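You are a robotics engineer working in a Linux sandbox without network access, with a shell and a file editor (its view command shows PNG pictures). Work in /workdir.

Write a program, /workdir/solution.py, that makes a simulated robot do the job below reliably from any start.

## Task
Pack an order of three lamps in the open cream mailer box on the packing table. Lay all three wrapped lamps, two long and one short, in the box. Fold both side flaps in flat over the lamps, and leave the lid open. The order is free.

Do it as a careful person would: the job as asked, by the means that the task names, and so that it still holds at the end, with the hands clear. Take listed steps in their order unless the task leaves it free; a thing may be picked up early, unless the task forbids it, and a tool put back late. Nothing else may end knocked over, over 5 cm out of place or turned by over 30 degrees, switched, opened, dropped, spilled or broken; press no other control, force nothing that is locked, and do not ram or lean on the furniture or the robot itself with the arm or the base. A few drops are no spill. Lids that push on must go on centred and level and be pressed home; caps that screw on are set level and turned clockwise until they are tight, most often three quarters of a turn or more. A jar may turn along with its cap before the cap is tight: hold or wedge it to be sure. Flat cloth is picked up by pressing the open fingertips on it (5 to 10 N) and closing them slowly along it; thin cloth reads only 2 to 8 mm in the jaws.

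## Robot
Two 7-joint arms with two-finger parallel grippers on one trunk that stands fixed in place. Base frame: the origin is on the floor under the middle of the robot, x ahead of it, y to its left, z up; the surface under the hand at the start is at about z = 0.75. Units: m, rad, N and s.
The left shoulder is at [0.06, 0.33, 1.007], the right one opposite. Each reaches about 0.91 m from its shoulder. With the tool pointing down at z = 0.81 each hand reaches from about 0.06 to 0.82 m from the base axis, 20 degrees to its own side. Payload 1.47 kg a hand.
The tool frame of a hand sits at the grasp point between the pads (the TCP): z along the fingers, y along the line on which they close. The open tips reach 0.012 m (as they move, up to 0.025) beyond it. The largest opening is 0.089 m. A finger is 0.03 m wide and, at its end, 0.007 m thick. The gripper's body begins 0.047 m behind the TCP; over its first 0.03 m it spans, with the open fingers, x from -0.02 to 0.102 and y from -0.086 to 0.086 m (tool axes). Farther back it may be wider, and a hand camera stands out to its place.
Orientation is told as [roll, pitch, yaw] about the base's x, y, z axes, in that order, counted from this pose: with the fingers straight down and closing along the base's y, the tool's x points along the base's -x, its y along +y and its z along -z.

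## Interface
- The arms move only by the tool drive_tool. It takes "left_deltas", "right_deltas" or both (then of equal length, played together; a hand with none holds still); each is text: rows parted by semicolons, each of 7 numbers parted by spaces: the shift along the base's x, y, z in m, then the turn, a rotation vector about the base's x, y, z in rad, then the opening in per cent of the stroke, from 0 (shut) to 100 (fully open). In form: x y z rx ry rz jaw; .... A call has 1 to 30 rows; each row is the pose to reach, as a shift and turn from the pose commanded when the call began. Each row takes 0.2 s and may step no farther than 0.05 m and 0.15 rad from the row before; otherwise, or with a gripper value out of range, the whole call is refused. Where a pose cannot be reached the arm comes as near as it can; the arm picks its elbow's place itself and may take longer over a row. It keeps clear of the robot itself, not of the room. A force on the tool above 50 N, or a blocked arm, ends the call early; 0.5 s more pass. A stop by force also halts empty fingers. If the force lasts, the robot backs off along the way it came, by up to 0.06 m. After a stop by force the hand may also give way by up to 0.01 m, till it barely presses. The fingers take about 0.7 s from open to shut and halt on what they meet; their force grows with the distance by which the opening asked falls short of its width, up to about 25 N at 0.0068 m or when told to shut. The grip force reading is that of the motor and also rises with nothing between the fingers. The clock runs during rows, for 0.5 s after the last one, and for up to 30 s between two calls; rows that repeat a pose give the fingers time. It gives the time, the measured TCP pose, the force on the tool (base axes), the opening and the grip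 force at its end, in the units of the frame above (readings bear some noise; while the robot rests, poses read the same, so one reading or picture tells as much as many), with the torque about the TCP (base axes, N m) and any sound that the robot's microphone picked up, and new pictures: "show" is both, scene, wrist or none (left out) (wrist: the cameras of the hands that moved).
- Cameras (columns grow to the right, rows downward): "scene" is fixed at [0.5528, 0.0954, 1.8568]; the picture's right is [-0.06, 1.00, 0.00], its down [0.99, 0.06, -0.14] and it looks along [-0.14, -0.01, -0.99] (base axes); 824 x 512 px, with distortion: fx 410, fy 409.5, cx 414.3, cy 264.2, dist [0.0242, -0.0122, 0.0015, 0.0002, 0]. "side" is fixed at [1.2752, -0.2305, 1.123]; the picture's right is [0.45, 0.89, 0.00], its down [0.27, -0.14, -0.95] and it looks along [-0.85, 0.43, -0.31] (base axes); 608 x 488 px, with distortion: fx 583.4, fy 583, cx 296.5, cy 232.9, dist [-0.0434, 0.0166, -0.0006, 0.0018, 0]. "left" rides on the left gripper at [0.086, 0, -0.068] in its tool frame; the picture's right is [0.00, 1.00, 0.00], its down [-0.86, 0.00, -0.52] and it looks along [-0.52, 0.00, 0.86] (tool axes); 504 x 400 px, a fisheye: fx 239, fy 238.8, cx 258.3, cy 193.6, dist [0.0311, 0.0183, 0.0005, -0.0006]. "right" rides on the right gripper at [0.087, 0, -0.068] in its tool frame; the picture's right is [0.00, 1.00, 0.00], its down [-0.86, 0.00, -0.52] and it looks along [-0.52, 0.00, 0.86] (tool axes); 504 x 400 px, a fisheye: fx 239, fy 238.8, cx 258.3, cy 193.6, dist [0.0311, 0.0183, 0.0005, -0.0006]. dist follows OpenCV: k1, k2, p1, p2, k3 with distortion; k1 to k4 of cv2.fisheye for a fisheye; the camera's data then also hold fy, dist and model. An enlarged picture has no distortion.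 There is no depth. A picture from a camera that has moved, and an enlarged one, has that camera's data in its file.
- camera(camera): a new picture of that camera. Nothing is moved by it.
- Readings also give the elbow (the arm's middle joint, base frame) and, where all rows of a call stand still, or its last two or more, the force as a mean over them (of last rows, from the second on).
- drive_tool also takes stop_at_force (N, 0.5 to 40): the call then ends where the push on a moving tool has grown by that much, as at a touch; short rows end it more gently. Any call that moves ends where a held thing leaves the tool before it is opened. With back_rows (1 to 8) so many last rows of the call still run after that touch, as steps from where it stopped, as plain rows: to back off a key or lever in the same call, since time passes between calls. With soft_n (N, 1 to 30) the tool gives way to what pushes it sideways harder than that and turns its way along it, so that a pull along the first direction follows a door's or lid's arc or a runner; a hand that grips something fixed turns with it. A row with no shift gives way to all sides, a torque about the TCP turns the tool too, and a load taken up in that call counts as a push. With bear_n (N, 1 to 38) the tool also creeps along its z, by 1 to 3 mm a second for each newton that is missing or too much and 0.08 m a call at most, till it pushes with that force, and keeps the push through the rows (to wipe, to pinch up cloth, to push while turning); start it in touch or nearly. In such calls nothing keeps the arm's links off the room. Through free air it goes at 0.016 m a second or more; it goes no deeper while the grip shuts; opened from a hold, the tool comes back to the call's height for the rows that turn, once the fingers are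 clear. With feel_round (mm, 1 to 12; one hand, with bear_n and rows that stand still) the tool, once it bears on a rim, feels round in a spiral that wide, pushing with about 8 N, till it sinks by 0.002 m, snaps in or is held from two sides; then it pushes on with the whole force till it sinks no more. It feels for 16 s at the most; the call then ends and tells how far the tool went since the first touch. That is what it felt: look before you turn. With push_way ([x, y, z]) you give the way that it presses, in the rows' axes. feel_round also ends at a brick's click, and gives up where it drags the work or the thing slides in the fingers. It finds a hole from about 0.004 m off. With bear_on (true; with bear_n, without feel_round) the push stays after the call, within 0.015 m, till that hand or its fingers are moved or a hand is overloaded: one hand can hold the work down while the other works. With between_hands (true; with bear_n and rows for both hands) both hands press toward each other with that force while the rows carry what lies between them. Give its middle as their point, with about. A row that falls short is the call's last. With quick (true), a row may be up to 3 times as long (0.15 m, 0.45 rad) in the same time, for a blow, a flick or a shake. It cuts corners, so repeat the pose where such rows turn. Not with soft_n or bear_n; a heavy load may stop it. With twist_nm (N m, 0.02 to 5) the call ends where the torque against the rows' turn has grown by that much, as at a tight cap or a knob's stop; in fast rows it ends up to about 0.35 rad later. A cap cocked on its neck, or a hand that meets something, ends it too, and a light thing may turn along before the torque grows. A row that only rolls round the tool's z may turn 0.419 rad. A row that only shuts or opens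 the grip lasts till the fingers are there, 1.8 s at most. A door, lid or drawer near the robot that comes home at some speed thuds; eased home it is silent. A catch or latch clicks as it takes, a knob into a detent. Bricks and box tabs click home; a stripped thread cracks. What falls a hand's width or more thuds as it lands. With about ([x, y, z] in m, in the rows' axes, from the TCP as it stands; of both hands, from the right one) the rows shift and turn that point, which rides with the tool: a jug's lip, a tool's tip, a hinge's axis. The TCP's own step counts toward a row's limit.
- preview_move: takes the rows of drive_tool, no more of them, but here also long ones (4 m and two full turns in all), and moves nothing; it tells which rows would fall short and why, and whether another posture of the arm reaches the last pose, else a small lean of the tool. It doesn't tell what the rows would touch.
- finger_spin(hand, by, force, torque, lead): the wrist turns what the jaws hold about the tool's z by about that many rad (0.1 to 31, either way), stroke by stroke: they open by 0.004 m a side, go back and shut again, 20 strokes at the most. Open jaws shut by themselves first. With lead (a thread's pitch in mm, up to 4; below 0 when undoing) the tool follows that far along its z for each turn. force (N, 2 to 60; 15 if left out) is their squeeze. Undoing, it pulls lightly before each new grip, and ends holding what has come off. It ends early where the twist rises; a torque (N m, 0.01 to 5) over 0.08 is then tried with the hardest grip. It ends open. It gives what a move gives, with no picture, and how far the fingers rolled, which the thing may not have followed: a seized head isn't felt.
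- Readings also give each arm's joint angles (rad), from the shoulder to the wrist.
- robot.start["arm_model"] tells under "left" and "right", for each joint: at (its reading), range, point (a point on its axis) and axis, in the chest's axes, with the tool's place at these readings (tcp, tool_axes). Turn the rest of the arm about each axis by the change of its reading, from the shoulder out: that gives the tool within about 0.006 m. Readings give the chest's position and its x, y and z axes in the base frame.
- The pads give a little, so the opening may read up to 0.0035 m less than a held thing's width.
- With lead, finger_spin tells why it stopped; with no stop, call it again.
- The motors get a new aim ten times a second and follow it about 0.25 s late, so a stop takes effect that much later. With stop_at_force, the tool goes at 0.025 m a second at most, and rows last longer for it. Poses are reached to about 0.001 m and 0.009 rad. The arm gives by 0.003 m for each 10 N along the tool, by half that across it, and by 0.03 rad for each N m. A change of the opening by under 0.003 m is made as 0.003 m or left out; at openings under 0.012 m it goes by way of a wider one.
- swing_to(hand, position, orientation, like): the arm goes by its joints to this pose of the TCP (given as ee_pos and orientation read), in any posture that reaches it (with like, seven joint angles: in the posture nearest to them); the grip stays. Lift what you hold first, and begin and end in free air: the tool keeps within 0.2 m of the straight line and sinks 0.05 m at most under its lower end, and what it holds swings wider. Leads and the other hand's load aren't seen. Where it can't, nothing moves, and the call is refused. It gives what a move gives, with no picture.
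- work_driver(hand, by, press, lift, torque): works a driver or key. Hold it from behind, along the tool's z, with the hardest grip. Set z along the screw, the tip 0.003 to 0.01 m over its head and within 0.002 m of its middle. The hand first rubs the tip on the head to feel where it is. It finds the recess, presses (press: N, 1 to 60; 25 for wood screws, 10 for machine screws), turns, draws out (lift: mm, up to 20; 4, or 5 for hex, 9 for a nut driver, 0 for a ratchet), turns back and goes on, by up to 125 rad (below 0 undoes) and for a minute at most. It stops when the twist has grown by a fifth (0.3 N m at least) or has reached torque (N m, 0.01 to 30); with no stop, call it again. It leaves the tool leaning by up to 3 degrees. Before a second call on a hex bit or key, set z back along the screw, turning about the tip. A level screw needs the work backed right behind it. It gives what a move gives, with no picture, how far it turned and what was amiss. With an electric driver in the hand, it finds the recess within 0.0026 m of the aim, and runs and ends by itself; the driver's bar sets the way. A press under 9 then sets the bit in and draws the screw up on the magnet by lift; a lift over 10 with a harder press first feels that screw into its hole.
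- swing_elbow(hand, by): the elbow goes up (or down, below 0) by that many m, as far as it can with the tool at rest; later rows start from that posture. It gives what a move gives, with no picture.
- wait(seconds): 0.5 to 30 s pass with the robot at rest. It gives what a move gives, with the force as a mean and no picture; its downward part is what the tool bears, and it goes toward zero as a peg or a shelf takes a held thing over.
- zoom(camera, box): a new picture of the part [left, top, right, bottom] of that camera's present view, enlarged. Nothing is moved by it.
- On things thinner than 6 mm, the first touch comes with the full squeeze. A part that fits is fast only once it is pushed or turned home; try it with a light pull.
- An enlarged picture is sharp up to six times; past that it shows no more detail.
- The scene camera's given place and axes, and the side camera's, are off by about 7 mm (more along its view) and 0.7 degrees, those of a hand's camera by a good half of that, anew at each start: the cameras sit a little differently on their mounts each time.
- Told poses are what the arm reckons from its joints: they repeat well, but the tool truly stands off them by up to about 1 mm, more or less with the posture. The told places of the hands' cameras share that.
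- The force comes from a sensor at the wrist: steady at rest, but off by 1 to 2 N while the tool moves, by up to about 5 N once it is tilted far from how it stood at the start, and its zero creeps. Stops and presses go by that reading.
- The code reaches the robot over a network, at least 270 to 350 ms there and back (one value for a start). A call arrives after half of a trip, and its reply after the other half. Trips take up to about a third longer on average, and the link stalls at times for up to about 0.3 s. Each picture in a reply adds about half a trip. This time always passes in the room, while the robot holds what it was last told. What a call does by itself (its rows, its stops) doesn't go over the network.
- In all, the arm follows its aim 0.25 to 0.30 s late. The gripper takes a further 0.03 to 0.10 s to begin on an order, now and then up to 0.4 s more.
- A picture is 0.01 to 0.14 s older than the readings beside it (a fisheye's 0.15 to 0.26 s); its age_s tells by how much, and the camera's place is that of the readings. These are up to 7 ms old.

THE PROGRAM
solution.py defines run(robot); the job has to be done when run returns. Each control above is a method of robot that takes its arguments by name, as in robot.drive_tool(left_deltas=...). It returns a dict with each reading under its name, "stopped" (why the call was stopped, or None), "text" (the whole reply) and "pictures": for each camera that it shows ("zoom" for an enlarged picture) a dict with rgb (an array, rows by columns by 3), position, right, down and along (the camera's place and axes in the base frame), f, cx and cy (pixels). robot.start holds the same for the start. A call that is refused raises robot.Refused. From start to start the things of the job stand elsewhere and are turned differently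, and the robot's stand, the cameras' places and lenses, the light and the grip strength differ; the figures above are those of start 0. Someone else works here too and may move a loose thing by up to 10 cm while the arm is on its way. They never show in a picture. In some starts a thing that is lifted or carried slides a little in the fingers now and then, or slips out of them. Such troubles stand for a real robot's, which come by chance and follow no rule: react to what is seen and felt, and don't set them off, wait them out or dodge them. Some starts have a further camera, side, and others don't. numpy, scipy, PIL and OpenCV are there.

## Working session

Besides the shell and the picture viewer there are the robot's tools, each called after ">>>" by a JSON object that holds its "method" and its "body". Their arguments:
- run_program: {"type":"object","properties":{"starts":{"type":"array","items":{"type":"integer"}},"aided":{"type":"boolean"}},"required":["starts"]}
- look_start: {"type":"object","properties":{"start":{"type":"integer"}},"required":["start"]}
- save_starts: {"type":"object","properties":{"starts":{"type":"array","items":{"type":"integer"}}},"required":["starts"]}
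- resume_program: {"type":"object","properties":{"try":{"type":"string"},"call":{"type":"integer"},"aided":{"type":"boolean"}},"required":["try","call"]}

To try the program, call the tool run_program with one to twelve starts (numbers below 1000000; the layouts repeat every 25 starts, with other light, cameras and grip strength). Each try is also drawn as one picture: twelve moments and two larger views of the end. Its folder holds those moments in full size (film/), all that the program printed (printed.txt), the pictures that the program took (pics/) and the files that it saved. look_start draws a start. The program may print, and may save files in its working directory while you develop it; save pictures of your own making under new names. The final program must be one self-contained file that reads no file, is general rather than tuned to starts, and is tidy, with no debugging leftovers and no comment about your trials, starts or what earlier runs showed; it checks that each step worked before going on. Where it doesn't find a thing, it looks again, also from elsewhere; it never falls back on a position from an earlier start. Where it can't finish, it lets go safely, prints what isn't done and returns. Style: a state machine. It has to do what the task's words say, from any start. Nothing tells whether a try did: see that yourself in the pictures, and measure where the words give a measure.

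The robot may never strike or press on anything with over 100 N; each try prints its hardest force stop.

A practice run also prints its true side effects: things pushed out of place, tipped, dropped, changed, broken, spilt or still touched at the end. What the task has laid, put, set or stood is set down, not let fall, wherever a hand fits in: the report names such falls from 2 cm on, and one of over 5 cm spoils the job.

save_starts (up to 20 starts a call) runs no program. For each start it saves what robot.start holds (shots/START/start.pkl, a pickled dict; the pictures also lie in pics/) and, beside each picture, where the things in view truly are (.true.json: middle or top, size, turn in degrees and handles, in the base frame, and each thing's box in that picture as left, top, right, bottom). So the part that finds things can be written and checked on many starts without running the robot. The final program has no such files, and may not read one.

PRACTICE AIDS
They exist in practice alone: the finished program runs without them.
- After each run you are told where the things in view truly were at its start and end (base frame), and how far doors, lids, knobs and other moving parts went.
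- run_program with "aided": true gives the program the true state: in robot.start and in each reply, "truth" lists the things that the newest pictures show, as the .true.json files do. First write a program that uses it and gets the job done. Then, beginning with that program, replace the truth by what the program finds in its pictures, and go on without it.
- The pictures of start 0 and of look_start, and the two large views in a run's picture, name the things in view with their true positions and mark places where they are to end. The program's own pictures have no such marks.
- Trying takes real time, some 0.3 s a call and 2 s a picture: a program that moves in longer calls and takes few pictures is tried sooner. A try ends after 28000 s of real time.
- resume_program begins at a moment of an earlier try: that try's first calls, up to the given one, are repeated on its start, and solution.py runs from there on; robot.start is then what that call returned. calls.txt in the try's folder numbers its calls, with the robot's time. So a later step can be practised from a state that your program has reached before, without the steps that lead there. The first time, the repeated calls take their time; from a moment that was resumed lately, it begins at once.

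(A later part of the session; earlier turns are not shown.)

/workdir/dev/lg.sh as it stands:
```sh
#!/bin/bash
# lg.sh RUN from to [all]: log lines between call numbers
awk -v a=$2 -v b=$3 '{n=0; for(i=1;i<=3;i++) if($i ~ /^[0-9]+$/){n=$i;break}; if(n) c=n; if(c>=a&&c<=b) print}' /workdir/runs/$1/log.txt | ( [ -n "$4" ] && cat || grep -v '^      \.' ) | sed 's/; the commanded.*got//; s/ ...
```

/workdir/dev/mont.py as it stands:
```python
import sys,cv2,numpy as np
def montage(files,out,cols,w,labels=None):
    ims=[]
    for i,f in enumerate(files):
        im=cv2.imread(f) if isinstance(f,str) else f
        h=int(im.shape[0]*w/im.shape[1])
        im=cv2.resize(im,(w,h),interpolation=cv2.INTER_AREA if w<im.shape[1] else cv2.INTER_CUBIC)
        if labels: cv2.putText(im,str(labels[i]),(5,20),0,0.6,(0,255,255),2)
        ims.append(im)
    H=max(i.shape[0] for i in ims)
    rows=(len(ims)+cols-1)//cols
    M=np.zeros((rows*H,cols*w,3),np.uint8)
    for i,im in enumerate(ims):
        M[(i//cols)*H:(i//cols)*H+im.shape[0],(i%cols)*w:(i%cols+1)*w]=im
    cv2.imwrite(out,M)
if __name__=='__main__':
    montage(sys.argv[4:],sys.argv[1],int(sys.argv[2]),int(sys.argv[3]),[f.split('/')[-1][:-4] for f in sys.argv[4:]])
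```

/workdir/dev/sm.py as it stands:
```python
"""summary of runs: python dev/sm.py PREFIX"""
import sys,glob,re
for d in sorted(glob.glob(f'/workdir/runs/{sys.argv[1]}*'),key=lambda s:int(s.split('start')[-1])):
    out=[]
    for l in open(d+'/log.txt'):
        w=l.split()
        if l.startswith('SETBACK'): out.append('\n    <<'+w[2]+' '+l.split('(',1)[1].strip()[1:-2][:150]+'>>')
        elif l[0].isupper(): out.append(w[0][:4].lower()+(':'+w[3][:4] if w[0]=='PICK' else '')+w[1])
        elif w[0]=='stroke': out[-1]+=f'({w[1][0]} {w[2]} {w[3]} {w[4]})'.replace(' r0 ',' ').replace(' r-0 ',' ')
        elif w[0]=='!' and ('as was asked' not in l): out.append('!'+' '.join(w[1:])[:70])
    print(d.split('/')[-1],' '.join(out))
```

>>> {"method": "run_program", "body": {"starts": [0,1,4,6,7,8,9,11,12,13,14,15], "aided": true}}

```text
start 0: the program ran to its end; ended at 797 s after 298 calls; force stops 0; side effects: lamp is still touched; picture: runs/016_start0/film.png
truly, at the start (base frame, m): long wrapped lamp middle [0.404, -0.033, 0.771], turned 39.0 degrees; mailer box top [0.751, 0.201, 0.753], turned -163.0 degrees; long wrapped lamp middle [0.242, -0.014, 0.771], turned -140.0 degrees; short wrapped lamp middle [0.404, 0.234, 0.771], turned -168.0 degrees; mailer box right flap middle [0.644, 0.166, 0.843], turned to 110.0 degrees (shut 0.0, open 180.0); mailer box left flap middle [0.859, 0.232, 0.843], turned to 110.0 degrees (shut 0.0, open 180.0); blue bin middle [0.65, -0.332, 0.815], turned -96.0 degrees; white weighing tray middle [0.545, 0.558, 0.762], turned -90.0 degrees; large bubble wrap sheet middle [0.661, -0.334, 0.774], its own corners [[0.535, -0.223, 0.793], [0.506, -0.414, 0.786], [0.799, -0.444, 0.789], [0.809,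 -0.252, 0.789]], 89% lying open; small bubble wrap sheet middle [0.649, -0.333, 0.755], its own corners [[0.512, -0.235, 0.755], [0.497, -0.406, 0.755], [0.786, -0.432, 0.755], [0.801, -0.26, 0.755]], 100% lying open; small bubble wrap sheet middle [0.657, -0.332, 0.76], its own corners [[0.522, -0.231, 0.76], [0.504, -0.402, 0.76], [0.792, -0.433, 0.76], [0.81, -0.262, 0.76]], 100% lying open; small bubble wrap sheet middle [0.667, -0.334, 0.765], its own corners [[0.531, -0.235, 0.765], [0.515, -0.406, 0.765], [0.803, -0.433, 0.764], [0.82, -0.262, 0.765]], 100% lying open; mailer box tuck flap middle [0.832, -0.06, 0.824], turned to 68.0 degrees (shut 90.0, open 0.0); mailer box middle [0.751, 0.201, 0.78], turned -163.0 degrees; mailer box lid middle [0.804, 0.029, 0.81], turned to 180.9 degrees (shut 0.0, open 180.0); green pass sticker middle [0.5, 0.651, 0.751], turned -90.0 degrees
truly, at the end (base frame, m): long wrapped lamp middle [0.369, 0.547, 1.117], turned 123.0 degrees; mailer box top [0.751, 0.2, 0.753], turned -163.0 degrees; long wrapped lamp middle [0.775, 0.143, 0.774], turned -70.0 degrees; short wrapped lamp middle [0.404, 0.234, 0.771], turned -168.0 degrees; mailer box right flap middle [0.644, 0.165, 0.843], turned to 110.0 degrees (shut 0.0, open 180.0); mailer box left flap middle [0.859, 0.231, 0.843], turned to 110.0 degrees (shut 0.0, open 180.0); white weighing tray middle [0.545, 0.558, 0.762], turned -90.0 degrees; green pass sticker middle [0.5, 0.651, 0.751], turned -90.0 degrees; green pass sticker middle [0.55, 0.655, 0.751], turned -80.0 degrees; sticker sheet middle [0.55, 0.655, 0.75], turned -86.0 degrees
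truly, parts that move: mailer box right flap turns from 0 (shut) to 180 (open) degrees: 110 at the start, 110 to 110 on the way, 110 at the end; mailer box left flap turns from 0 (shut) to 180 (open) degrees: 110 at the start, 110 to 110 on the way, 110 at the end; mailer box tuck flap turns from 90 (shut) to 0 (open) degrees: 68 at the start, 68 to 68 on the way, 68 at the end; mailer box lid turns from 0 (shut) to 180 (open) degrees: 180.9 at the start, 180.9 to 181.2 on the way, 181.2 at the end; parcel scale tare button slides from 0 (shut) to 2 (open) mm: -0 at the start, -0 to -0 on the way, -0 at the end
pick: stopped in row 1 (left hand): the held thing left the tool; the commanded pose is now the measured one
survey: the thin long lamp is not to be seen
survey: the thin long lamp is not to be seen
survey: the thin long lamp is not to be seen
survey: the thin long lamp is not to be seen
survey: the thin long lamp is not to be seen
survey: the thin long lamp is not to be seen
survey: the thin long lamp is not to be seen
survey: the thin long lamp is not to be seen
survey: the thin long lamp is not to be seen
survey: the thin long lamp is not to be seen
survey: the thin long lamp is not to be seen
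survey: the thin long lamp is not to be seen
survey: the thin long lamp is not to be seen
Not done: the thin long lamp is not in the box; the short lamp is not in the box; the side flaps are not both folded in.

start 1: the program ran to its end; ended at 1098 s after 432 calls; force stops 0; side effects: box was pushed out of place; picture: runs/016_start1/film.png
truly, at the start (base frame, m): long wrapped lamp middle [0.335, -0.101, 0.771], turned -156.0 degrees; mailer box top [0.827, 0.004, 0.753], turned 86.0 degrees; long wrapped lamp middle [0.345, -0.271, 0.771], turned 92.0 degrees; short wrapped lamp middle [0.478, 0.189, 0.771], turned 65.0 degrees; mailer box right flap middle [0.832, 0.117, 0.843], turned to 110.0 degrees (shut 0.0, open 180.0); mailer box left flap middle [0.817, -0.108, 0.843], turned to 110.0 degrees (shut 0.0, open 180.0); mailer box tuck flap middle [0.554, 0.023, 0.824], turned to 68.0 degrees (shut 90.0, open 0.0); mailer box lid middle [0.647, 0.017, 0.81], turned to 180.9 degrees (shut 0.0, open 180.0)
truly, at the end (base frame, m): long wrapped lamp middle [0.662, 0.0, 0.774], turned 159.0 degrees; mailer box top [0.723, -0.018, 0.753], turned 75.0 degrees; long wrapped lamp middle [0.787, -0.024, 0.774], turned 170.0 degrees; short wrapped lamp middle [0.478, 0.189, 0.771], turned 65.0 degrees; mailer box right flap middle [0.751, 0.093, 0.843], turned to 112.8 degrees (shut 0.0, open 180.0); mailer box left flap middle [0.691, -0.126, 0.843], turned to 110.0 degrees (shut 0.0, open 180.0); green pass sticker middle [0.55, 0.651, 0.751], turned -90.0 degrees; white weighing tray middle [0.595, 0.558, 0.762], turned -90.0 degrees
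truly, parts that move: mailer box right flap turns from 0 (shut) to 180 (open) degrees: 110 at the start, 110 to 112.8 on the way, 112.8 at the end; mailer box left flap turns from 0 (shut) to 180 (open) degrees: 110 at the start, 109.9 to 110 on the way, 110 at the end; mailer box tuck flap turns from 90 (shut) to 0 (open) degrees: 68 at the start, 67.9 to 68 on the way, 67.9 at the end; mailer box lid turns from 0 (shut) to 180 (open) degrees: 180.9 at the start, 180.9 to 181.9 on the way, 181.9 at the end
pick: there is no safe way to do this
pick: there is no safe way to do this
pick: there is no safe way to do this
pick: there is no safe way to do this
pick: there is no safe way to do this
pick: there is no safe way to do this
pick: there is no safe way to do this
pick: there is no safe way to do this
pick: there is no safe way to do this
pick: there is no safe way to do this
pick: there is no safe way to do this
pick: there is no safe way to do this
pick: there is no safe way to do this
pick: there is no safe way to do this
Not done: the short lamp is not in the box; the side flaps are not both folded in; the box is not back in its place.

start 4: the program ran to its end; ended at 395 s after 175 calls; force stops 0; side effects: none; picture: runs/016_start4/film.png
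truly, at the start (base frame, m): long wrapped lamp middle [0.379, 0.012, 0.771], turned -95.0 degrees; mailer box top [0.853, 0.097, 0.753], turned 85.0 degrees; long wrapped lamp middle [0.398, -0.414, 0.771], turned -1.0 degrees; short wrapped lamp middle [0.428, 0.259, 0.771], turned -17.0 degrees; mailer box right flap middle [0.861, 0.209, 0.843], turned to 110.0 degrees (shut 0.0, open 180.0); mailer box left flap middle [0.84, -0.015, 0.843], turned to 110.0 degrees (shut 0.0, open 180.0); mailer box tuck flap middle [0.581, 0.122, 0.824], turned to 68.0 degrees (shut 90.0, open 0.0); mailer box lid middle [0.674, 0.113, 0.81], turned to 180.9 degrees (shut 0.0, open 180.0); blue bin middle [0.699, -0.382, 0.815], turned -96.0 degrees
truly, at the end (base frame, m): long wrapped lamp middle [0.909, 0.082, 0.774], turned 166.0 degrees; mailer box top [0.849, 0.096, 0.753], turned 85.0 degrees; long wrapped lamp middle [0.843, 0.08, 0.774], turned -5.0 degrees; short wrapped lamp middle [0.784, 0.101, 0.774], turned -6.0 degrees; mailer box right flap middle [0.852, 0.158, 0.808], turned to -0.0 degrees (shut 0.0, open 180.0); mailer box left flap middle [0.84, 0.033, 0.808], turned to -0.0 degrees (shut 0.0, open 180.0); green pass sticker middle [0.55, 0.601, 0.751], turned -90.0 degrees; white weighing tray middle [0.595, 0.508, 0.762], turned -90.0 degrees; parcel scale tare button middle [0.538, 0.74, 0.769], slid to -0.0 (shut 0.0, open 0.002); green pass sticker middle [0.6, 0.605, 0.751], turned -80.0 degrees; sticker sheet middle [0.6, 0.605, 0.75], turned -86.0 degrees
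truly, parts that move: mailer box right flap turns from 0 (shut) to 180 (open) degrees: 110 at the start, -0 to 111.3 on the way, -0 at the end; mailer box left flap turns from 0 (shut) to 180 (open) degrees: 110 at the start, -0 to 110.1 on the way, -0 at the end; mailer box tuck flap turns from 90 (shut) to 0 (open) degrees: 68 at the start, 67.9 to 68 on the way, 67.9 at the end; mailer box lid turns from 0 (shut) to 180 (open) degrees: 180.9 at the start, 180.9 to 183.6 on the way, 183.6 at the end; parcel scale tare button slides from 0 (shut) to 2 (open) mm: -0 at the start, -0 to -0 on the way, -0 at the end
All three lamps lie in the box, both side flaps are folded in, and the lid is open.

start 6: the program ran to its end; ended at 836 s after 322 calls; force stops 0; side effects: lamp is still touched; picture: runs/016_start6/film.png
truly, at the start (base frame, m): long wrapped lamp middle [0.419, 0.13, 0.771], turned -176.0 degrees; mailer box top [0.643, 0.035, 0.753], turned -101.0 degrees; long wrapped lamp middle [0.305, -0.221, 0.771], turned -110.0 degrees; short wrapped lamp middle [0.24, 0.102, 0.771], turned -103.0 degrees; mailer box right flap middle [0.623, -0.076, 0.843], turned to 110.0 degrees (shut 0.0, open 180.0); mailer box left flap middle [0.668, 0.145, 0.843], turned to 110.0 degrees (shut 0.0, open 180.0); mailer box middle [0.643, 0.035, 0.78], turned -101.0 degrees; blue bin middle [0.649, -0.382, 0.815], turned -96.0 degrees; large bubble wrap sheet middle [0.661, -0.384, 0.774], its own corners [[0.535, -0.273, 0.793], [0.506, -0.464, 0.786], [0.799, -0.494, 0.789], [0.809, -0.302, 0.789]], 89% lying open; small bubble wrap sheet middle [0.649, -0.383, 0.755], its own corners [[0.512, -0.285, 0.755], [0.497, -0.456, 0.755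], [0.786, -0.482, 0.755], [0.801, -0.311, 0.755]], 100% lying open; small bubble wrap sheet middle [0.657, -0.382, 0.76], its own corners [[0.522, -0.281, 0.76], [0.504, -0.452, 0.76], [0.792, -0.483, 0.76], [0.81, -0.312, 0.76]], 100% lying open; small bubble wrap sheet middle [0.667, -0.384, 0.765], its own corners [[0.531, -0.285, 0.765], [0.515, -0.456, 0.765], [0.803, -0.484, 0.764], [0.82, -0.312, 0.765]], 100% lying open
truly, at the end (base frame, m): long wrapped lamp middle [0.359, 0.539, 1.157], turned -57.0 degrees; mailer box top [0.645, 0.035, 0.753], turned -101.0 degrees; long wrapped lamp middle [0.707, 0.022, 0.774], turned 167.0 degrees; short wrapped lamp middle [0.24, 0.102, 0.771], turned -103.0 degrees; mailer box right flap middle [0.625, -0.076, 0.843], turned to 110.0 degrees (shut 0.0, open 180.0); mailer box left flap middle [0.67, 0.145, 0.843], turned to 110.0 degrees (shut 0.0, open 180.0); white weighing tray middle [0.545, 0.508, 0.762], turned -90.0 degrees; green pass sticker middle [0.55, 0.605, 0.751], turned -80.0 degrees; sticker sheet middle [0.55, 0.605, 0.75], turned -86.0 degrees; parcel scale tare button middle [0.488, 0.74, 0.769], slid to -0.0 (shut 0.0, open 0.002); green pass sticker middle [0.6, 0.608, 0.751], turned -70.0 degrees
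truly, parts that move: mailer box right flap turns from 0 (shut) to 180 (open) degrees: 110 at the start, 110 to 110 on the way, 110 at the end; mailer box left flap turns from 0 (shut) to 180 (open) degrees: 110 at the start, 110 to 110 on the way, 110 at the end; parcel scale tare button slides from 0 (shut) to 2 (open) mm: -0 at the start, -0 to -0 on the way, -0 at the end; mailer box lid turns from 0 (shut) to 180 (open) degrees: 180.9 at the start, 180.9 to 181.2 on the way, 181.2 at the end; mailer box tuck flap turns from 90 (shut) to 0 (open) degrees: 68 at the start, 68 to 68 on the way, 68 at the end
pick: stopped in row 1 (left hand): the held thing left the tool; the commanded pose is now the measured one
survey: the thin long lamp is not to be seen
survey: the thin long lamp is not to be seen
survey: the thin long lamp is not to be seen
survey: the thin long lamp is not to be seen
survey: the thick long lamp is not to be seen
survey: the thick long lamp is not to be seen
survey: the thin long lamp is not to be seen
survey: the thin long lamp is not to be seen
survey: the thin long lamp is not to be seen
survey: the thin long lamp is not to be seen
survey: the thin long lamp is not to be seen
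pick: the thin long lamp was not gripped
survey: the thin long lamp is not to be seen
Not done: the thin long lamp is not in the box; the short lamp is not in the box; the side flaps are not both folded in.

start 7: the program ran to its end; ended at 391 s after 179 calls; force stops 0; side effects: none; picture: runs/016_start7/film.png
truly, at the start (base frame, m): long wrapped lamp middle [0.489, -0.033, 0.771], turned -157.0 degrees; mailer box top [0.764, 0.077, 0.753], turned 122.0 degrees; long wrapped lamp middle [0.303, -0.106, 0.771], turned 67.0 degrees; short wrapped lamp middle [0.459, 0.23, 0.771], turned -54.0 degrees; mailer box right flap middle [0.702, 0.171, 0.843], turned to 110.0 degrees (shut 0.0, open 180.0); mailer box left flap middle [0.822, -0.02, 0.843], turned to 110.0 degrees (shut 0.0, open 180.0); mailer box tuck flap middle [0.533, -0.07, 0.824], turned to 68.0 degrees (shut 90.0, open 0.0); mailer box lid middle [0.612, -0.019, 0.81], turned to 180.9 degrees (shut 0.0, open 180.0)
truly, at the end (base frame, m): long wrapped lamp middle [0.713, 0.035, 0.774], turned -145.0 degrees; mailer box top [0.764, 0.076, 0.753], turned 123.0 degrees; long wrapped lamp middle [0.82, 0.104, 0.774], turned 31.0 degrees; short wrapped lamp middle [0.763, 0.074, 0.774], turned -150.0 degrees; mailer box right flap middle [0.728, 0.128, 0.808], turned to -0.0 degrees (shut 0.0, open 180.0); mailer box left flap middle [0.796, 0.022, 0.808], turned to -0.0 degrees (shut 0.0, open 180.0); green pass sticker middle [0.55, 0.651, 0.751], turned -90.0 degrees; white weighing tray middle [0.595, 0.558, 0.762], turned -90.0 degrees
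truly, parts that move: mailer box right flap turns from 0 (shut) to 180 (open) degrees: 110 at the start, -0 to 111 on the way, -0 at the end; mailer box left flap turns from 0 (shut) to 180 (open) degrees: 110 at the start, -0 to 110.1 on the way, -0 at the end; mailer box tuck flap turns from 90 (shut) to 0 (open) degrees: 68 at the start, 67.9 to 68 on the way, 67.9 at the end; mailer box lid turns from 0 (shut) to 180 (open) degrees: 180.9 at the start, 180.9 to 182.7 on the way, 182.7 at the end
All three lamps lie in the box, both side flaps are folded in, and the lid is open.

start 8: the program ran to its end; ended at 405 s after 177 calls; force stops 0; side effects: none; picture: runs/016_start8/film.png
truly, at the start (base frame, m): long wrapped lamp middle [0.478, 0.052, 0.771], turned 17.0 degrees; mailer box top [0.684, 0.136, 0.753], turned 63.0 degrees; long wrapped lamp middle [0.345, -0.293, 0.771], turned -131.0 degrees; short wrapped lamp middle [0.491, 0.414, 0.771], turned -79.0 degrees; mailer box right flap middle [0.732, 0.238, 0.843], turned to 110.0 degrees (shut 0.0, open 180.0); mailer box left flap middle [0.632, 0.036, 0.843], turned to 110.0 degrees (shut 0.0, open 180.0); mailer box tuck flap middle [0.439, 0.257, 0.824], turned to 68.0 degrees (shut 90.0, open 0.0); mailer box lid middle [0.523, 0.216, 0.81], turned to 180.9 degrees (shut 0.0, open 180.0); mailer box middle [0.684, 0.136, 0.78], turned 63.0 degrees
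truly, at the end (base frame, m): long wrapped lamp middle [0.623, 0.168, 0.774], turned 151.0 degrees; mailer box top [0.684, 0.137, 0.753], turned 63.0 degrees; long wrapped lamp middle [0.739, 0.119, 0.774], turned -20.0 degrees; short wrapped lamp middle [0.676, 0.139, 0.774], turned -28.0 degrees; mailer box right flap middle [0.71, 0.194, 0.808], turned to -0.0 degrees (shut 0.0, open 180.0); mailer box left flap middle [0.654, 0.081, 0.808], turned to -0.0 degrees (shut 0.0, open 180.0); mailer box tuck flap middle [0.439, 0.259, 0.817], turned to 67.9 degrees (shut 90.0, open 0.0); white weighing tray middle [0.595, 0.608, 0.762], turned -90.0 degrees; green pass sticker middle [0.55, 0.701, 0.751], turned -90.0 degrees
truly, parts that move: mailer box right flap turns from 0 (shut) to 180 (open) degrees: 110 at the start, -0 to 111.7 on the way, -0 at the end; mailer box left flap turns from 0 (shut) to 180 (open) degrees: 110 at the start, -0 to 111.1 on the way, -0 at the end; mailer box tuck flap turns from 90 (shut) to 0 (open) degrees: 68 at the start, 67.9 to 68 on the way, 67.9 at the end; mailer box lid turns from 0 (shut) to 180 (open) degrees: 180.9 at the start, 180.9 to 183 on the way, 183 at the end; parcel scale tare button slides from 0 (shut) to 2 (open) mm: -0 at the start, -0 to -0 on the way, -0 at the end
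All three lamps lie in the box, both side flaps are folded in, and the lid is open.

start 9: the program ran to its end; ended at 448 s after 201 calls; force stops 0; side effects: none; picture: runs/016_start9/film.png
truly, at the start (base frame, m): long wrapped lamp middle [0.326, 0.099, 0.771], turned -42.0 degrees; mailer box top [0.786, 0.084, 0.753], turned -14.0 degrees; long wrapped lamp middle [0.432, -0.217, 0.771], turned 0.0 degrees; short wrapped lamp middle [0.491, 0.125, 0.771], turned 43.0 degrees; mailer box right flap middle [0.896, 0.058, 0.843], turned to 110.0 degrees (shut 0.0, open 180.0); mailer box left flap middle [0.678, 0.114, 0.843], turned to 110.0 degrees (shut 0.0, open 180.0); blue bin middle [0.699, -0.332, 0.815], turned -96.0 degrees; large bubble wrap sheet middle [0.711, -0.334, 0.774], its own corners [[0.585, -0.223, 0.793], [0.556, -0.414, 0.786], [0.849, -0.444, 0.789], [0.859, -0.252, 0.789]], 89% lying open; small bubble wrap sheet middle [0.699, -0.333, 0.755], its own corners [[0.562, -0.235, 0.755], [0.547, -0.406, 0.755], [0.836, -0.432, 0.755], [0.851, -0.261, 0.755]], 100% lying open; small bubble wrap sheet middle [0.707, -0.332, 0.76], its own corners [[0.572, -0.231, 0.76], [0.554, -0.402, 0.76], [0.842, -0.433, 0.76], [0.86, -0.262, 0.76]], 100% lying open
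truly, at the end (base frame, m): long wrapped lamp middle [0.81, 0.143, 0.774], turned 72.0 degrees; mailer box top [0.787, 0.081, 0.753], turned -14.0 degrees; long wrapped lamp middle [0.791, 0.079, 0.774], turned 76.0 degrees; short wrapped lamp middle [0.774, 0.017, 0.774], turned 74.0 degrees; mailer box right flap middle [0.848, 0.067, 0.808], turned to -0.0 degrees (shut 0.0, open 180.0); mailer box left flap middle [0.727, 0.098, 0.808], turned to -0.0 degrees (shut 0.0, open 180.0); green pass sticker middle [0.55, 0.651, 0.751], turned -90.0 degrees; white weighing tray middle [0.595, 0.558, 0.762], turned -90.0 degrees
truly, parts that move: mailer box right flap turns from 0 (shut) to 180 (open) degrees: 110 at the start, -0 to 110.1 on the way, -0 at the end; mailer box left flap turns from 0 (shut) to 180 (open) degrees: 110 at the start, -0 to 111.4 on the way, -0 at the end; mailer box lid turns from 0 (shut) to 180 (open) degrees: 180.9 at the start, 180.9 to 184 on the way, 184 at the end; mailer box tuck flap turns from 90 (shut) to 0 (open) degrees: 68 at the start, 67.9 to 68 on the way, 67.9 at the end
All three lamps lie in the box, both side flaps are folded in, and the lid is open.

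start 11: the program ran to its end; ended at 345 s after 152 calls; force stops 0; side effects: none; picture: runs/016_start11/film.png
truly, at the start (base frame, m): long wrapped lamp middle [0.347, -0.072, 0.771], turned 88.0 degrees; mailer box top [0.713, 0.123, 0.753], turned 28.0 degrees; long wrapped lamp middle [0.385, -0.26, 0.771], turned 55.0 degrees; short wrapped lamp middle [0.423, 0.107, 0.771], turned 146.0 degrees; mailer box right flap middle [0.811, 0.178, 0.843], turned to 110.0 degrees (shut 0.0, open 180.0); mailer box left flap middle [0.613, 0.072, 0.843], turned to 110.0 degrees (shut 0.0, open 180.0); mailer box tuck flap middle [0.583, 0.364, 0.824], turned to 68.0 degrees (shut 90.0, open 0.0); mailer box lid middle [0.628, 0.281, 0.81], turned to 180.9 degrees (shut 0.0, open 180.0); blue bin middle [0.749, -0.332, 0.815], turned -96.0 degrees
truly, at the end (base frame, m): long wrapped lamp middle [0.683, 0.184, 0.774], turned -64.0 degrees; mailer box top [0.713, 0.123, 0.753], turned 28.0 degrees; long wrapped lamp middle [0.745, 0.071, 0.774], turned 117.0 degrees; short wrapped lamp middle [0.711, 0.129, 0.774], turned 117.0 degrees; mailer box right flap middle [0.767, 0.155, 0.808], turned to -0.0 degrees (shut 0.0, open 180.0); mailer box left flap middle [0.657, 0.095, 0.808], turned to -0.0 degrees (shut 0.0, open 180.0); mailer box tuck flap middle [0.583, 0.364, 0.82], turned to 67.9 degrees (shut 90.0, open 0.0)
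truly, parts that move: mailer box right flap turns from 0 (shut) to 180 (open) degrees: 110 at the start, -0 to 110.1 on the way, -0 at the end; mailer box left flap turns from 0 (shut) to 180 (open) degrees: 110 at the start, -0 to 110.1 on the way, -0 at the end; mailer box tuck flap turns from 90 (shut) to 0 (open) degrees: 68 at the start, 67.9 to 68 on the way, 67.9 at the end; mailer box lid turns from 0 (shut) to 180 (open) degrees: 180.9 at the start, 180.9 to 181.9 on the way, 181.9 at the end
All three lamps lie in the box, both side flaps are folded in, and the lid is open.

start 12: the program ran to its end; ended at 1115 s after 416 calls; force stops 0; side effects: none; picture: runs/016_start12/film.png
truly, at the start (base frame, m): long wrapped lamp middle [0.441, 0.033, 0.771], turned -89.0 degrees; mailer box top [0.828, 0.137, 0.753], turned 35.0 degrees; long wrapped lamp middle [0.349, -0.159, 0.771], turned -165.0 degrees; short wrapped lamp middle [0.302, 0.274, 0.771], turned 174.0 degrees; mailer box right flap middle [0.918, 0.204, 0.843], turned to 110.0 degrees (shut 0.0, open 180.0); mailer box left flap middle [0.735, 0.073, 0.843], turned to 110.0 degrees (shut 0.0, open 180.0); mailer box tuck flap middle [0.669, 0.359, 0.824], turned to 68.0 degrees (shut 90.0, open 0.0); blue bin middle [0.699, -0.282, 0.815], turned -96.0 degrees; large bubble wrap sheet middle [0.711, -0.284, 0.774], its own corners [[0.585, -0.173, 0.793], [0.556, -0.364, 0.786], [0.849, -0.394, 0.789], [0.859, -0.202, 0.789]], 89% lying open; small bubble wrap sheet middle [0.699, -0.283, 0.755], its own corners [[0.562, -0.185, 0.755], [0.547, -0.356, 0.755], [0.836, -0.382, 0.755], [0.851, -0.211, 0.755]], 100% lying open; small bubble wrap sheet middle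 [0.707, -0.282, 0.76], its own corners [[0.572, -0.181, 0.76], [0.554, -0.352, 0.76], [0.842, -0.383, 0.76], [0.86, -0.212, 0.76]], 100% lying open; mailer box lid middle [0.724, 0.283, 0.81], turned to 180.9 degrees (shut 0.0, open 180.0); small bubble wrap sheet middle [0.717, -0.284, 0.765], its own corners [[0.581, -0.185, 0.765], [0.565, -0.356, 0.765], [0.853, -0.384, 0.764], [0.87, -0.212, 0.765]], 100% lying open
truly, at the end (base frame, m): long wrapped lamp middle [0.792, 0.197, 0.774], turned -58.0 degrees; mailer box top [0.828, 0.141, 0.753], turned 36.0 degrees; long wrapped lamp middle [0.869, 0.095, 0.774], turned -51.0 degrees; short wrapped lamp middle [0.829, 0.142, 0.774], turned -55.0 degrees; mailer box right flap middle [0.878, 0.179, 0.808], turned to -0.0 degrees (shut 0.0, open 180.0); mailer box left flap middle [0.776, 0.106, 0.808], turned to -0.0 degrees (shut 0.0, open 180.0); white weighing tray middle [0.595, 0.608, 0.762], turned -90.0 degrees; green pass sticker middle [0.55, 0.701, 0.751], turned -90.0 degrees
truly, parts that move: mailer box right flap turns from 0 (shut) to 180 (open) degrees: 110 at the start, -0 to 110.1 on the way, -0 at the end; mailer box left flap turns from 0 (shut) to 180 (open) degrees: 110 at the start, -0 to 114 on the way, -0 at the end; mailer box tuck flap turns from 90 (shut) to 0 (open) degrees: 68 at the start, 67.9 to 68 on the way, 67.9 at the end; mailer box lid turns from 0 (shut) to 180 (open) degrees: 180.9 at the start, 180.9 to 182.7 on the way, 182.7 at the end
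survey: the thick long lamp is not to be seen
nudge: there is no safe way to do this
survey: the thick long lamp is not to be seen
nudge: there is no safe way to do this
survey: the thick long lamp is not to be seen
survey: the thick long lamp is not to be seen
nudge: there is no safe way to do this
survey: the thin long lamp is not to be seen
survey: the thick long lamp is not to be seen
survey: the thick long lamp is not to be seen
nudge: there is no safe way to do this
survey: the thick long lamp is not to be seen
survey: the thin long lamp is not to be seen
nudge: there is no safe way to do this
Not done: the thick long lamp is not in the box; the thin long lamp is not in the box.

start 13: the program ran to its end; ended at 587 s after 256 calls; force stops 0; side effects: none; picture: runs/016_start13/film.png
truly, at the start (base frame, m): long wrapped lamp middle [0.589, -0.079, 0.771], turned -12.0 degrees; mailer box top [0.8, 0.188, 0.753], turned -101.0 degrees; long wrapped lamp middle [0.405, -0.155, 0.771], turned -111.0 degrees; short wrapped lamp middle [0.433, 0.348, 0.771], turned -153.0 degrees; mailer box right flap middle [0.781, 0.077, 0.843], turned to 110.0 degrees (shut 0.0, open 180.0); mailer box left flap middle [0.824, 0.298, 0.843], turned to 110.0 degrees (shut 0.0, open 180.0)
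truly, at the end (base frame, m): long wrapped lamp middle [0.589, -0.079, 0.771], turned -12.0 degrees; mailer box top [0.8, 0.188, 0.753], turned -101.0 degrees; long wrapped lamp middle [0.405, -0.155, 0.771], turned -111.0 degrees; short wrapped lamp middle [0.433, 0.348, 0.771], turned -153.0 degrees; mailer box right flap middle [0.781, 0.077, 0.843], turned to 110.0 degrees (shut 0.0, open 180.0); mailer box left flap middle [0.824, 0.298, 0.843], turned to 110.0 degrees (shut 0.0, open 180.0)
truly, parts that move: mailer box right flap turns from 0 (shut) to 180 (open) degrees: 110 at the start, 110 to 110 on the way, 110 at the end; mailer box left flap turns from 0 (shut) to 180 (open) degrees: 110 at the start, 110 to 110 on the way, 110 at the end
survey: the thick long lamp is not to be seen
survey: the thick long lamp is not to be seen
survey: the pictures of the box do not agree
survey: the pictures of the box do not agree
survey: the pictures of the box do not agree
survey: the pictures of the box do not agree
survey: the pictures of the box do not agree
survey: the pictures of the box do not agree
survey: the pictures of the box do not agree
survey: the pictures of the box do not agree
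survey: the pictures of the box do not agree
survey: the pictures of the box do not agree
survey: the pictures of the box do not agree
survey: the pictures of the box do not agree
Not done: the thick long lamp is not in the box; the thin long lamp is not in the box; the short lamp is not in the box; the side flaps are not both folded in.

start 14: the program ran to its end; ended at 741 s after 325 calls; force stops 0; side effects: box was pushed out of place; picture: runs/016_start14/film.png
truly, at the start (base frame, m): long wrapped lamp middle [0.323, -0.03, 0.771], turned -46.0 degrees; mailer box top [0.763, 0.06, 0.753], turned 128.0 degrees; long wrapped lamp middle [0.301, -0.376, 0.771], turned -54.0 degrees; short wrapped lamp middle [0.304, 0.244, 0.771], turned -51.0 degrees; mailer box right flap middle [0.691, 0.147, 0.843], turned to 110.0 degrees (shut 0.0, open 180.0); mailer box left flap middle [0.831, -0.03, 0.843], turned to 110.0 degrees (shut 0.0, open 180.0); mailer box tuck flap middle [0.549, -0.111, 0.824], turned to 68.0 degrees (shut 90.0, open 0.0); mailer box lid middle [0.622, -0.052, 0.81], turned to 180.9 degrees (shut 0.0, open 180.0)
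truly, at the end (base frame, m): long wrapped lamp middle [0.907, 0.127, 0.774], turned 28.0 degrees; mailer box top [0.847, 0.101, 0.753], turned 123.0 degrees; long wrapped lamp middle [0.798, 0.061, 0.774], turned -144.0 degrees; short wrapped lamp middle [0.845, 0.111, 0.774], turned 31.0 degrees; mailer box right flap middle [0.81, 0.152, 0.808], turned to -0.0 degrees (shut 0.0, open 180.0); mailer box left flap middle [0.879, 0.047, 0.808], turned to -0.0 degrees (shut 0.0, open 180.0); green pass sticker middle [0.55, 0.601, 0.751], turned -90.0 degrees; white weighing tray middle [0.595, 0.508, 0.762], turned -90.0 degrees; parcel scale tare button middle [0.537, 0.741, 0.769], slid to -0.0 (shut 0.0, open 0.002); green pass sticker middle [0.6, 0.605, 0.751], turned -80.0 degrees; sticker sheet middle [0.6, 0.605, 0.75], turned -86.0 degrees
truly, parts that move: mailer box right flap turns from 0 (shut) to 180 (open) degrees: 110 at the start, -0 to 113.1 on the way, -0 at the end; mailer box left flap turns from 0 (shut) to 180 (open) degrees: 110 at the start, -0 to 110.2 on the way, -0 at the end; mailer box tuck flap turns from 90 (shut) to 0 (open) degrees: 68 at the start, 67.8 to 68 on the way, 67.8 at the end; mailer box lid turns from 0 (shut) to 180 (open) degrees: 180.9 at the start, 180.9 to 188.9 on the way, 188.9 at the end; parcel scale tare button slides from 0 (shut) to 2 (open) mm: -0 at the start, -0 to -0 on the way, -0 at the end
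The thin long lamp is not where it was.
All three lamps lie in the box, both side flaps are folded in, and the lid is open.

start 15: the program ran to its end; ended at 696 s after 289 calls; force stops 0; side effects: none; picture: runs/016_start15/film.png
truly, at the start (base frame, m): long wrapped lamp middle [0.315, 0.049, 0.771], turned -91.0 degrees; mailer box top [0.703, 0.074, 0.753], turned -111.0 degrees; long wrapped lamp middle [0.339, -0.355, 0.771], turned 131.0 degrees; short wrapped lamp middle [0.406, 0.293, 0.771], turned 81.0 degrees; mailer box right flap middle [0.666, -0.032, 0.843], turned to 110.0 degrees (shut 0.0, open 180.0); mailer box left flap middle [0.745, 0.178, 0.843], turned to 110.0 degrees (shut 0.0, open 180.0)
truly, at the end (base frame, m): long wrapped lamp middle [0.693, 0.071, 0.771], turned 89.0 degrees; mailer box top [0.702, 0.074, 0.753], turned -111.0 degrees; long wrapped lamp middle [0.758, 0.05, 0.774], turned 152.0 degrees; short wrapped lamp middle [0.647, 0.121, 0.774], turned 157.0 degrees; mailer box right flap middle [0.682, 0.015, 0.808], turned to -0.0 degrees (shut 0.0, open 180.0); mailer box left flap middle [0.727, 0.132, 0.808], turned to -0.0 degrees (shut 0.0, open 180.0); green pass sticker middle [0.55, 0.651, 0.751], turned -90.0 degrees; white weighing tray middle [0.595, 0.558, 0.762], turned -90.0 degrees
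truly, parts that move: mailer box right flap turns from 0 (shut) to 180 (open) degrees: 110 at the start, -0 to 110.1 on the way, -0 at the end; mailer box left flap turns from 0 (shut) to 180 (open) degrees: 110 at the start, -0 to 110.1 on the way, -0 at the end; mailer box lid turns from 0 (shut) to 180 (open) degrees: 180.9 at the start, 180.9 to 182.9 on the way, 182.9 at the end; mailer box tuck flap turns from 90 (shut) to 0 (open) degrees: 68 at the start, 67.9 to 68 on the way, 67.9 at the end; parcel scale tare button slides from 0 (shut) to 2 (open) mm: -0 at the start, -0 to -0 on the way, -0 at the end
pick: stopped in row 1 (left hand): the held thing left the tool; the commanded pose is now the measured one
survey: the thin long lamp is not to be seen
survey: the thin long lamp is not to be seen
survey: the thin long lamp is not to be seen
survey: the thin long lamp is not to be seen
survey: the thin long lamp is not to be seen
survey: stopped (left hand): the held thing left the tool; the commanded pose is now the measured one
All three lamps lie in the box, both side flaps are folded in, and the lid is open.
```

```bash
cd /workdir && for s in 0 6 15; do n=$(grep -m1 '^SETBACK' runs/016_start$s/log.txt | awk '{print $3}'); bash dev/lg.sh 016_start$s $((n-5)) $((n+1)) all | grep -v look | sed 's/ q .*//' | cut -c1-140; done; python dev/sm.py 016_start14; python dev/sm.py 016_start15 | tail -1
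```

```text
 . 56 d t121.5 l [0.4031, -0.0324, 0.8727] F [-0.3, -0.1, 0.1] w 0.0632 0.1
 stroke left p10 r0 c0.7 o0.063 [402.5 -32.6 782.4]
 . 57 d t126.2 l [0.4024, -0.0326, 0.7823] F [-0.1, 0.1, 0.1] w 0.0632 0.1
 . 59 d t128.0 l [0.4021, -0.0326, 0.7823] F [-0.2, 0.0, 0.0] w 0.0432 0.0
 . 60 d t129.4 l [0.4022, -0.0326, 0.7823] F [-0.2, 0.1, 0.0] w 0.0392 0.0
 . 61 d t131.6 l [0.4022, -0.0325, 0.7825] F [-0.1, 0.1, 0.2] w 0.0364 3.6
 ! 61 stopped in row 1 (left hand): the held thing left the tool; the commanded pose is now the measured one [-0.1, 0.1, 0.2]
SETBACK pick 61 Setback('stopped in row 1 (left hand): the held thing left the tool; the commanded pose is now the measured one')
 . 62 d t134.9 l [0.4022, -0.0323, 0.9994] F [-0.3, 0.0, -0.8] w 0.0364 3.5
SURVEY 62 t135 thin long lamp 1 slid [0. 0. 0.]
 . 59 d t137.0 l [0.4172, 0.134, 0.7817] F [0.4, -0.3, 0.6] w 0.0632 0.0
 . 61 d t138.8 l [0.4173, 0.1342, 0.782] F [0.3, -0.3, 0.5] w 0.0432 0.1
 . 62 d t139.9 l [0.4173, 0.1342, 0.782] F [0.0, -0.3, 0.6] w 0.0392 0.0
 . 63 d t141.7 l [0.4173, 0.1342, 0.7822] F [0.3, -0.5, 1.4] w 0.0356 18.6
 . 64 d t142.5 l [0.4171, 0.1343, 0.7824] F [0.0, -0.5, 0.8] w 0.0352 10.3
 ! 64 stopped in row 1 (left hand): the held thing left the tool; the commanded pose is now the measured one [0.0, -0.5, 0.8]
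SETBACK pick 64 Setback('stopped in row 1 (left hand): the held thing left the tool; the commanded pose is now the measured one')
 . 65 d t145.8 l [0.4175, 0.1341, 1.0002] F [0.2, -0.3, -0.3] w 0.0352 10.4
SURVEY 65 t146 thin long lamp 1 slid [0. 0. 0.]
 . 70 d t146.4 l [0.3156, 0.0497, 0.8726] F [0.3, 0.2, 0.1] w 0.0634 0.1
 stroke left p10 r0 c0.7 o0.063 [315.6 50. 782.4]
 . 71 d t151.1 l [0.3158, 0.0507, 0.7822] F [0.3, 0.1, -0.1] w 0.0634 0.0
 . 73 d t152.9 l [0.316, 0.0507, 0.7825] F [0.2, 0.1, -0.1] w 0.0432 0.1
 . 74 d t154.1 l [0.3159, 0.0507, 0.7825] F [0.2, 0.0, 0.0] w 0.0393 0.0
 . 75 d t156.1 l [0.316, 0.0506, 0.7826] F [0.2, 0.1, -0.1] w 0.0363 3.3
 ! 75 stopped in row 1 (left hand): the held thing left the tool; the commanded pose is now the measured one [0.2, 0.1, -0.1]
SETBACK pick 75 Setback('stopped in row 1 (left hand): the held thing left the tool; the commanded pose is now the measured one')
 . 76 d t159.4 l [0.3158, 0.0509, 1.0001] F [0.3, 0.2, -0.6] w 0.0363 2.9
SURVEY 76 t159 thin long lamp 1 slid [0. 0. 0.]
016_start14 surv2 pick:shor20(l p20 c0.6) lay36(l p20 c0.0) nudg46(l p20 c0.6) nudg54(l p20 r-10 c1.1) slid62(l p9 r21 c0.0) nudg74(l p20 r-10 c1.1) nudg84(l p20 r-10 c1.1) slid92(l p9 r22 c0.0) nudg104(l p20 r-10 c1.1) nudg114(l p20 r-10 c1.1) slid122(l p9 r22 c0.0) nudg134(l p20 r-10 c1.1) pick:thic144(r p10 c7.1) stag160(r p6 c-0.5) surv175 nudg194(l p30 c1.8) pick:thic204(l p20 c1.3) lay219(l p24 r6 c0.5) nudg229(l p30 c2.0) pick:shor239(l p20 c2.7) lay259(l p20 c2.8) fold269(r p40 c1.4) slid281(l p9 r23 c0.0) fold294(l p20 c0.7) surv306 done325
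    <<171 stopped (left hand): the held thing left the tool; the commanded pose is now the measured one>> surv171 pick:thin189(l p10 c0.7) lay202(l p10 c0.3) nudg212(l p20 r-10 c2.0) pick:shor222(l p10 c2.3) lay238(l p-4 c2.0) fold248(l p0 c0.0) fold259(l p0 c0.0) surv270 done289
```

```bash
cd /workdir && bash dev/lg.sh 016_start14 20 64 | sed 's/f\[[^]]*\]//' | cut -c1-200; python dev/rp.py 016_start14 3 600 4 6 9 11 46 54
```

```text
PICK 20 t46 short lamp None slid [0. 0. 0.]
 look 22 l z0.250 m0.96 B(0.762,0.059,128.5)  | box[-1.1 -0.7 0.1] true 110.0,110.0 thin [ 19 -532 0 -44] thick[2 0 0 0] short[-162 -210 0 5]
 look 24 l z0.124 m0.39 B(0.762,0.059,128.5)  | box[-1.1 -0.7 0.1] true 110.0,110.0 thin [ 19 -532 0 -44] thick[2 0 0 0] short[-161 -211 0 5]
 stroke left p20 r0 c0.6 o0.066 [338.8 -16.1 783.7]
 look 27 l z0.034 m0.00 B(0.762,0.059,128.5)  | box[-1.1 -0.7 0.1] true 110.0,110.0 thin [ 19 -532 0 -44] thick[2 0 0 0] short[-168 -210 0 6]
 look 36 l z0.250 m0.97 B(0.762,0.059,128.5)  held[ 5. 0. 15.4 20. ] | box[-1.1 -0.7 0.1] true 110.0,110.0 thin [ 18 -531 -216 -42] thick[2 0 0 0] short[-166 -210 216 5]
LAY 36 t86 short lamp None slid [0. 0. 0.]
 look 38 l z0.250 m0.97 B(0.762,0.059,128.5)  held[ 5. 0. 15.4 20. ] | box[-1.5 -1. -0. ] true 110.0,110.0 thin [-372 -631 -216 54] thick[2 0 0 0] short[-377 -214 216 89]
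 look 40 l z0.127 m0.96 B(0.762,0.060,128.1)  held[ 5. 0. 15.4 20. ] | box[-1.1 0. -0.3] true 110.0,110.0 thin [-427 -607 -93 54]t2 thick[2 0 0 0] short[-430 -243 94 89]
 stroke left p20 r-0 c0.0 o0.050 [755.8 67.9 786.8]
 ! 43 stopped in row 13 (left hand): F [-0.2, -0.7, 0.6]
 look 46 l z0.250 m0.98 B(0.762,0.059,128.4)  short[ 5 -4 24 -2] | box[-1. -1. -0.1] true 110.0,110.0 thin [-428 -609 -3 54] thick[2 0 0 0] short[-416 -261 3 88]
NUDGE 46 t108 short lamp -1 slid [0. 0. 0.]
 look 48 l z0.136 m0.97 B(0.762,0.059,128.2)  short[11 0 24 1] | box[-1.4 -0.6 -0.2] true 110.0,110.0 thin [-428 -609 -3 54] thick[2 0 0 0] short[-423 -235 3 -89]
 stroke left p20 r0 c0.6 o0.000 [775.9 94.6 796.3]
 look 54 l z0.250 m0.98 B(0.775,0.065,127.4)  short[ -1 -45 24 -28] | box[-1.4 -1.1 -0.1] true 110.0,110.0 thin [-472 -633 -3 82] thick[2 0 0 0] short[-231 -476 3 60]
NUDGE 54 t128 short lamp -1 slid [0. 0. 0.]
 look 56 l z0.130 m0.97 B(0.775,0.067,127.1)  short[ 3 -43 24 -27] | box[-1. 0.3 -0.4] true 110.0,110.0 thin [-472 -633 -3 82] thick[2 0 0 0] short[-239 -468 3 62]
 stroke left p20 r-10 c1.1 o0.000 [794. 91.7 790.1]
 look 62 l z0.250 m0.98 B(0.792,0.072,126.9)  short[ 1 -48 24 -25] | box[-1. -1.1 -0.2] true 110.0,110.0 thin [-491 -642 -3 79] thick[2 0 0 0] short[-245 -487 3 63]
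SLIDE 62 t146 short lamp -1 slid [0. 0. 0.]
 look 64 l z0.250 m0.95 B(0.792,0.073,126.8)  short[ 1 -45 24 -26] | box[-1.5 -0.4 -0.3] true 110.0,110.0 thin [-491 -642 -3 79] thick[2 0 0 0] short[-239 -487 3 62]
```

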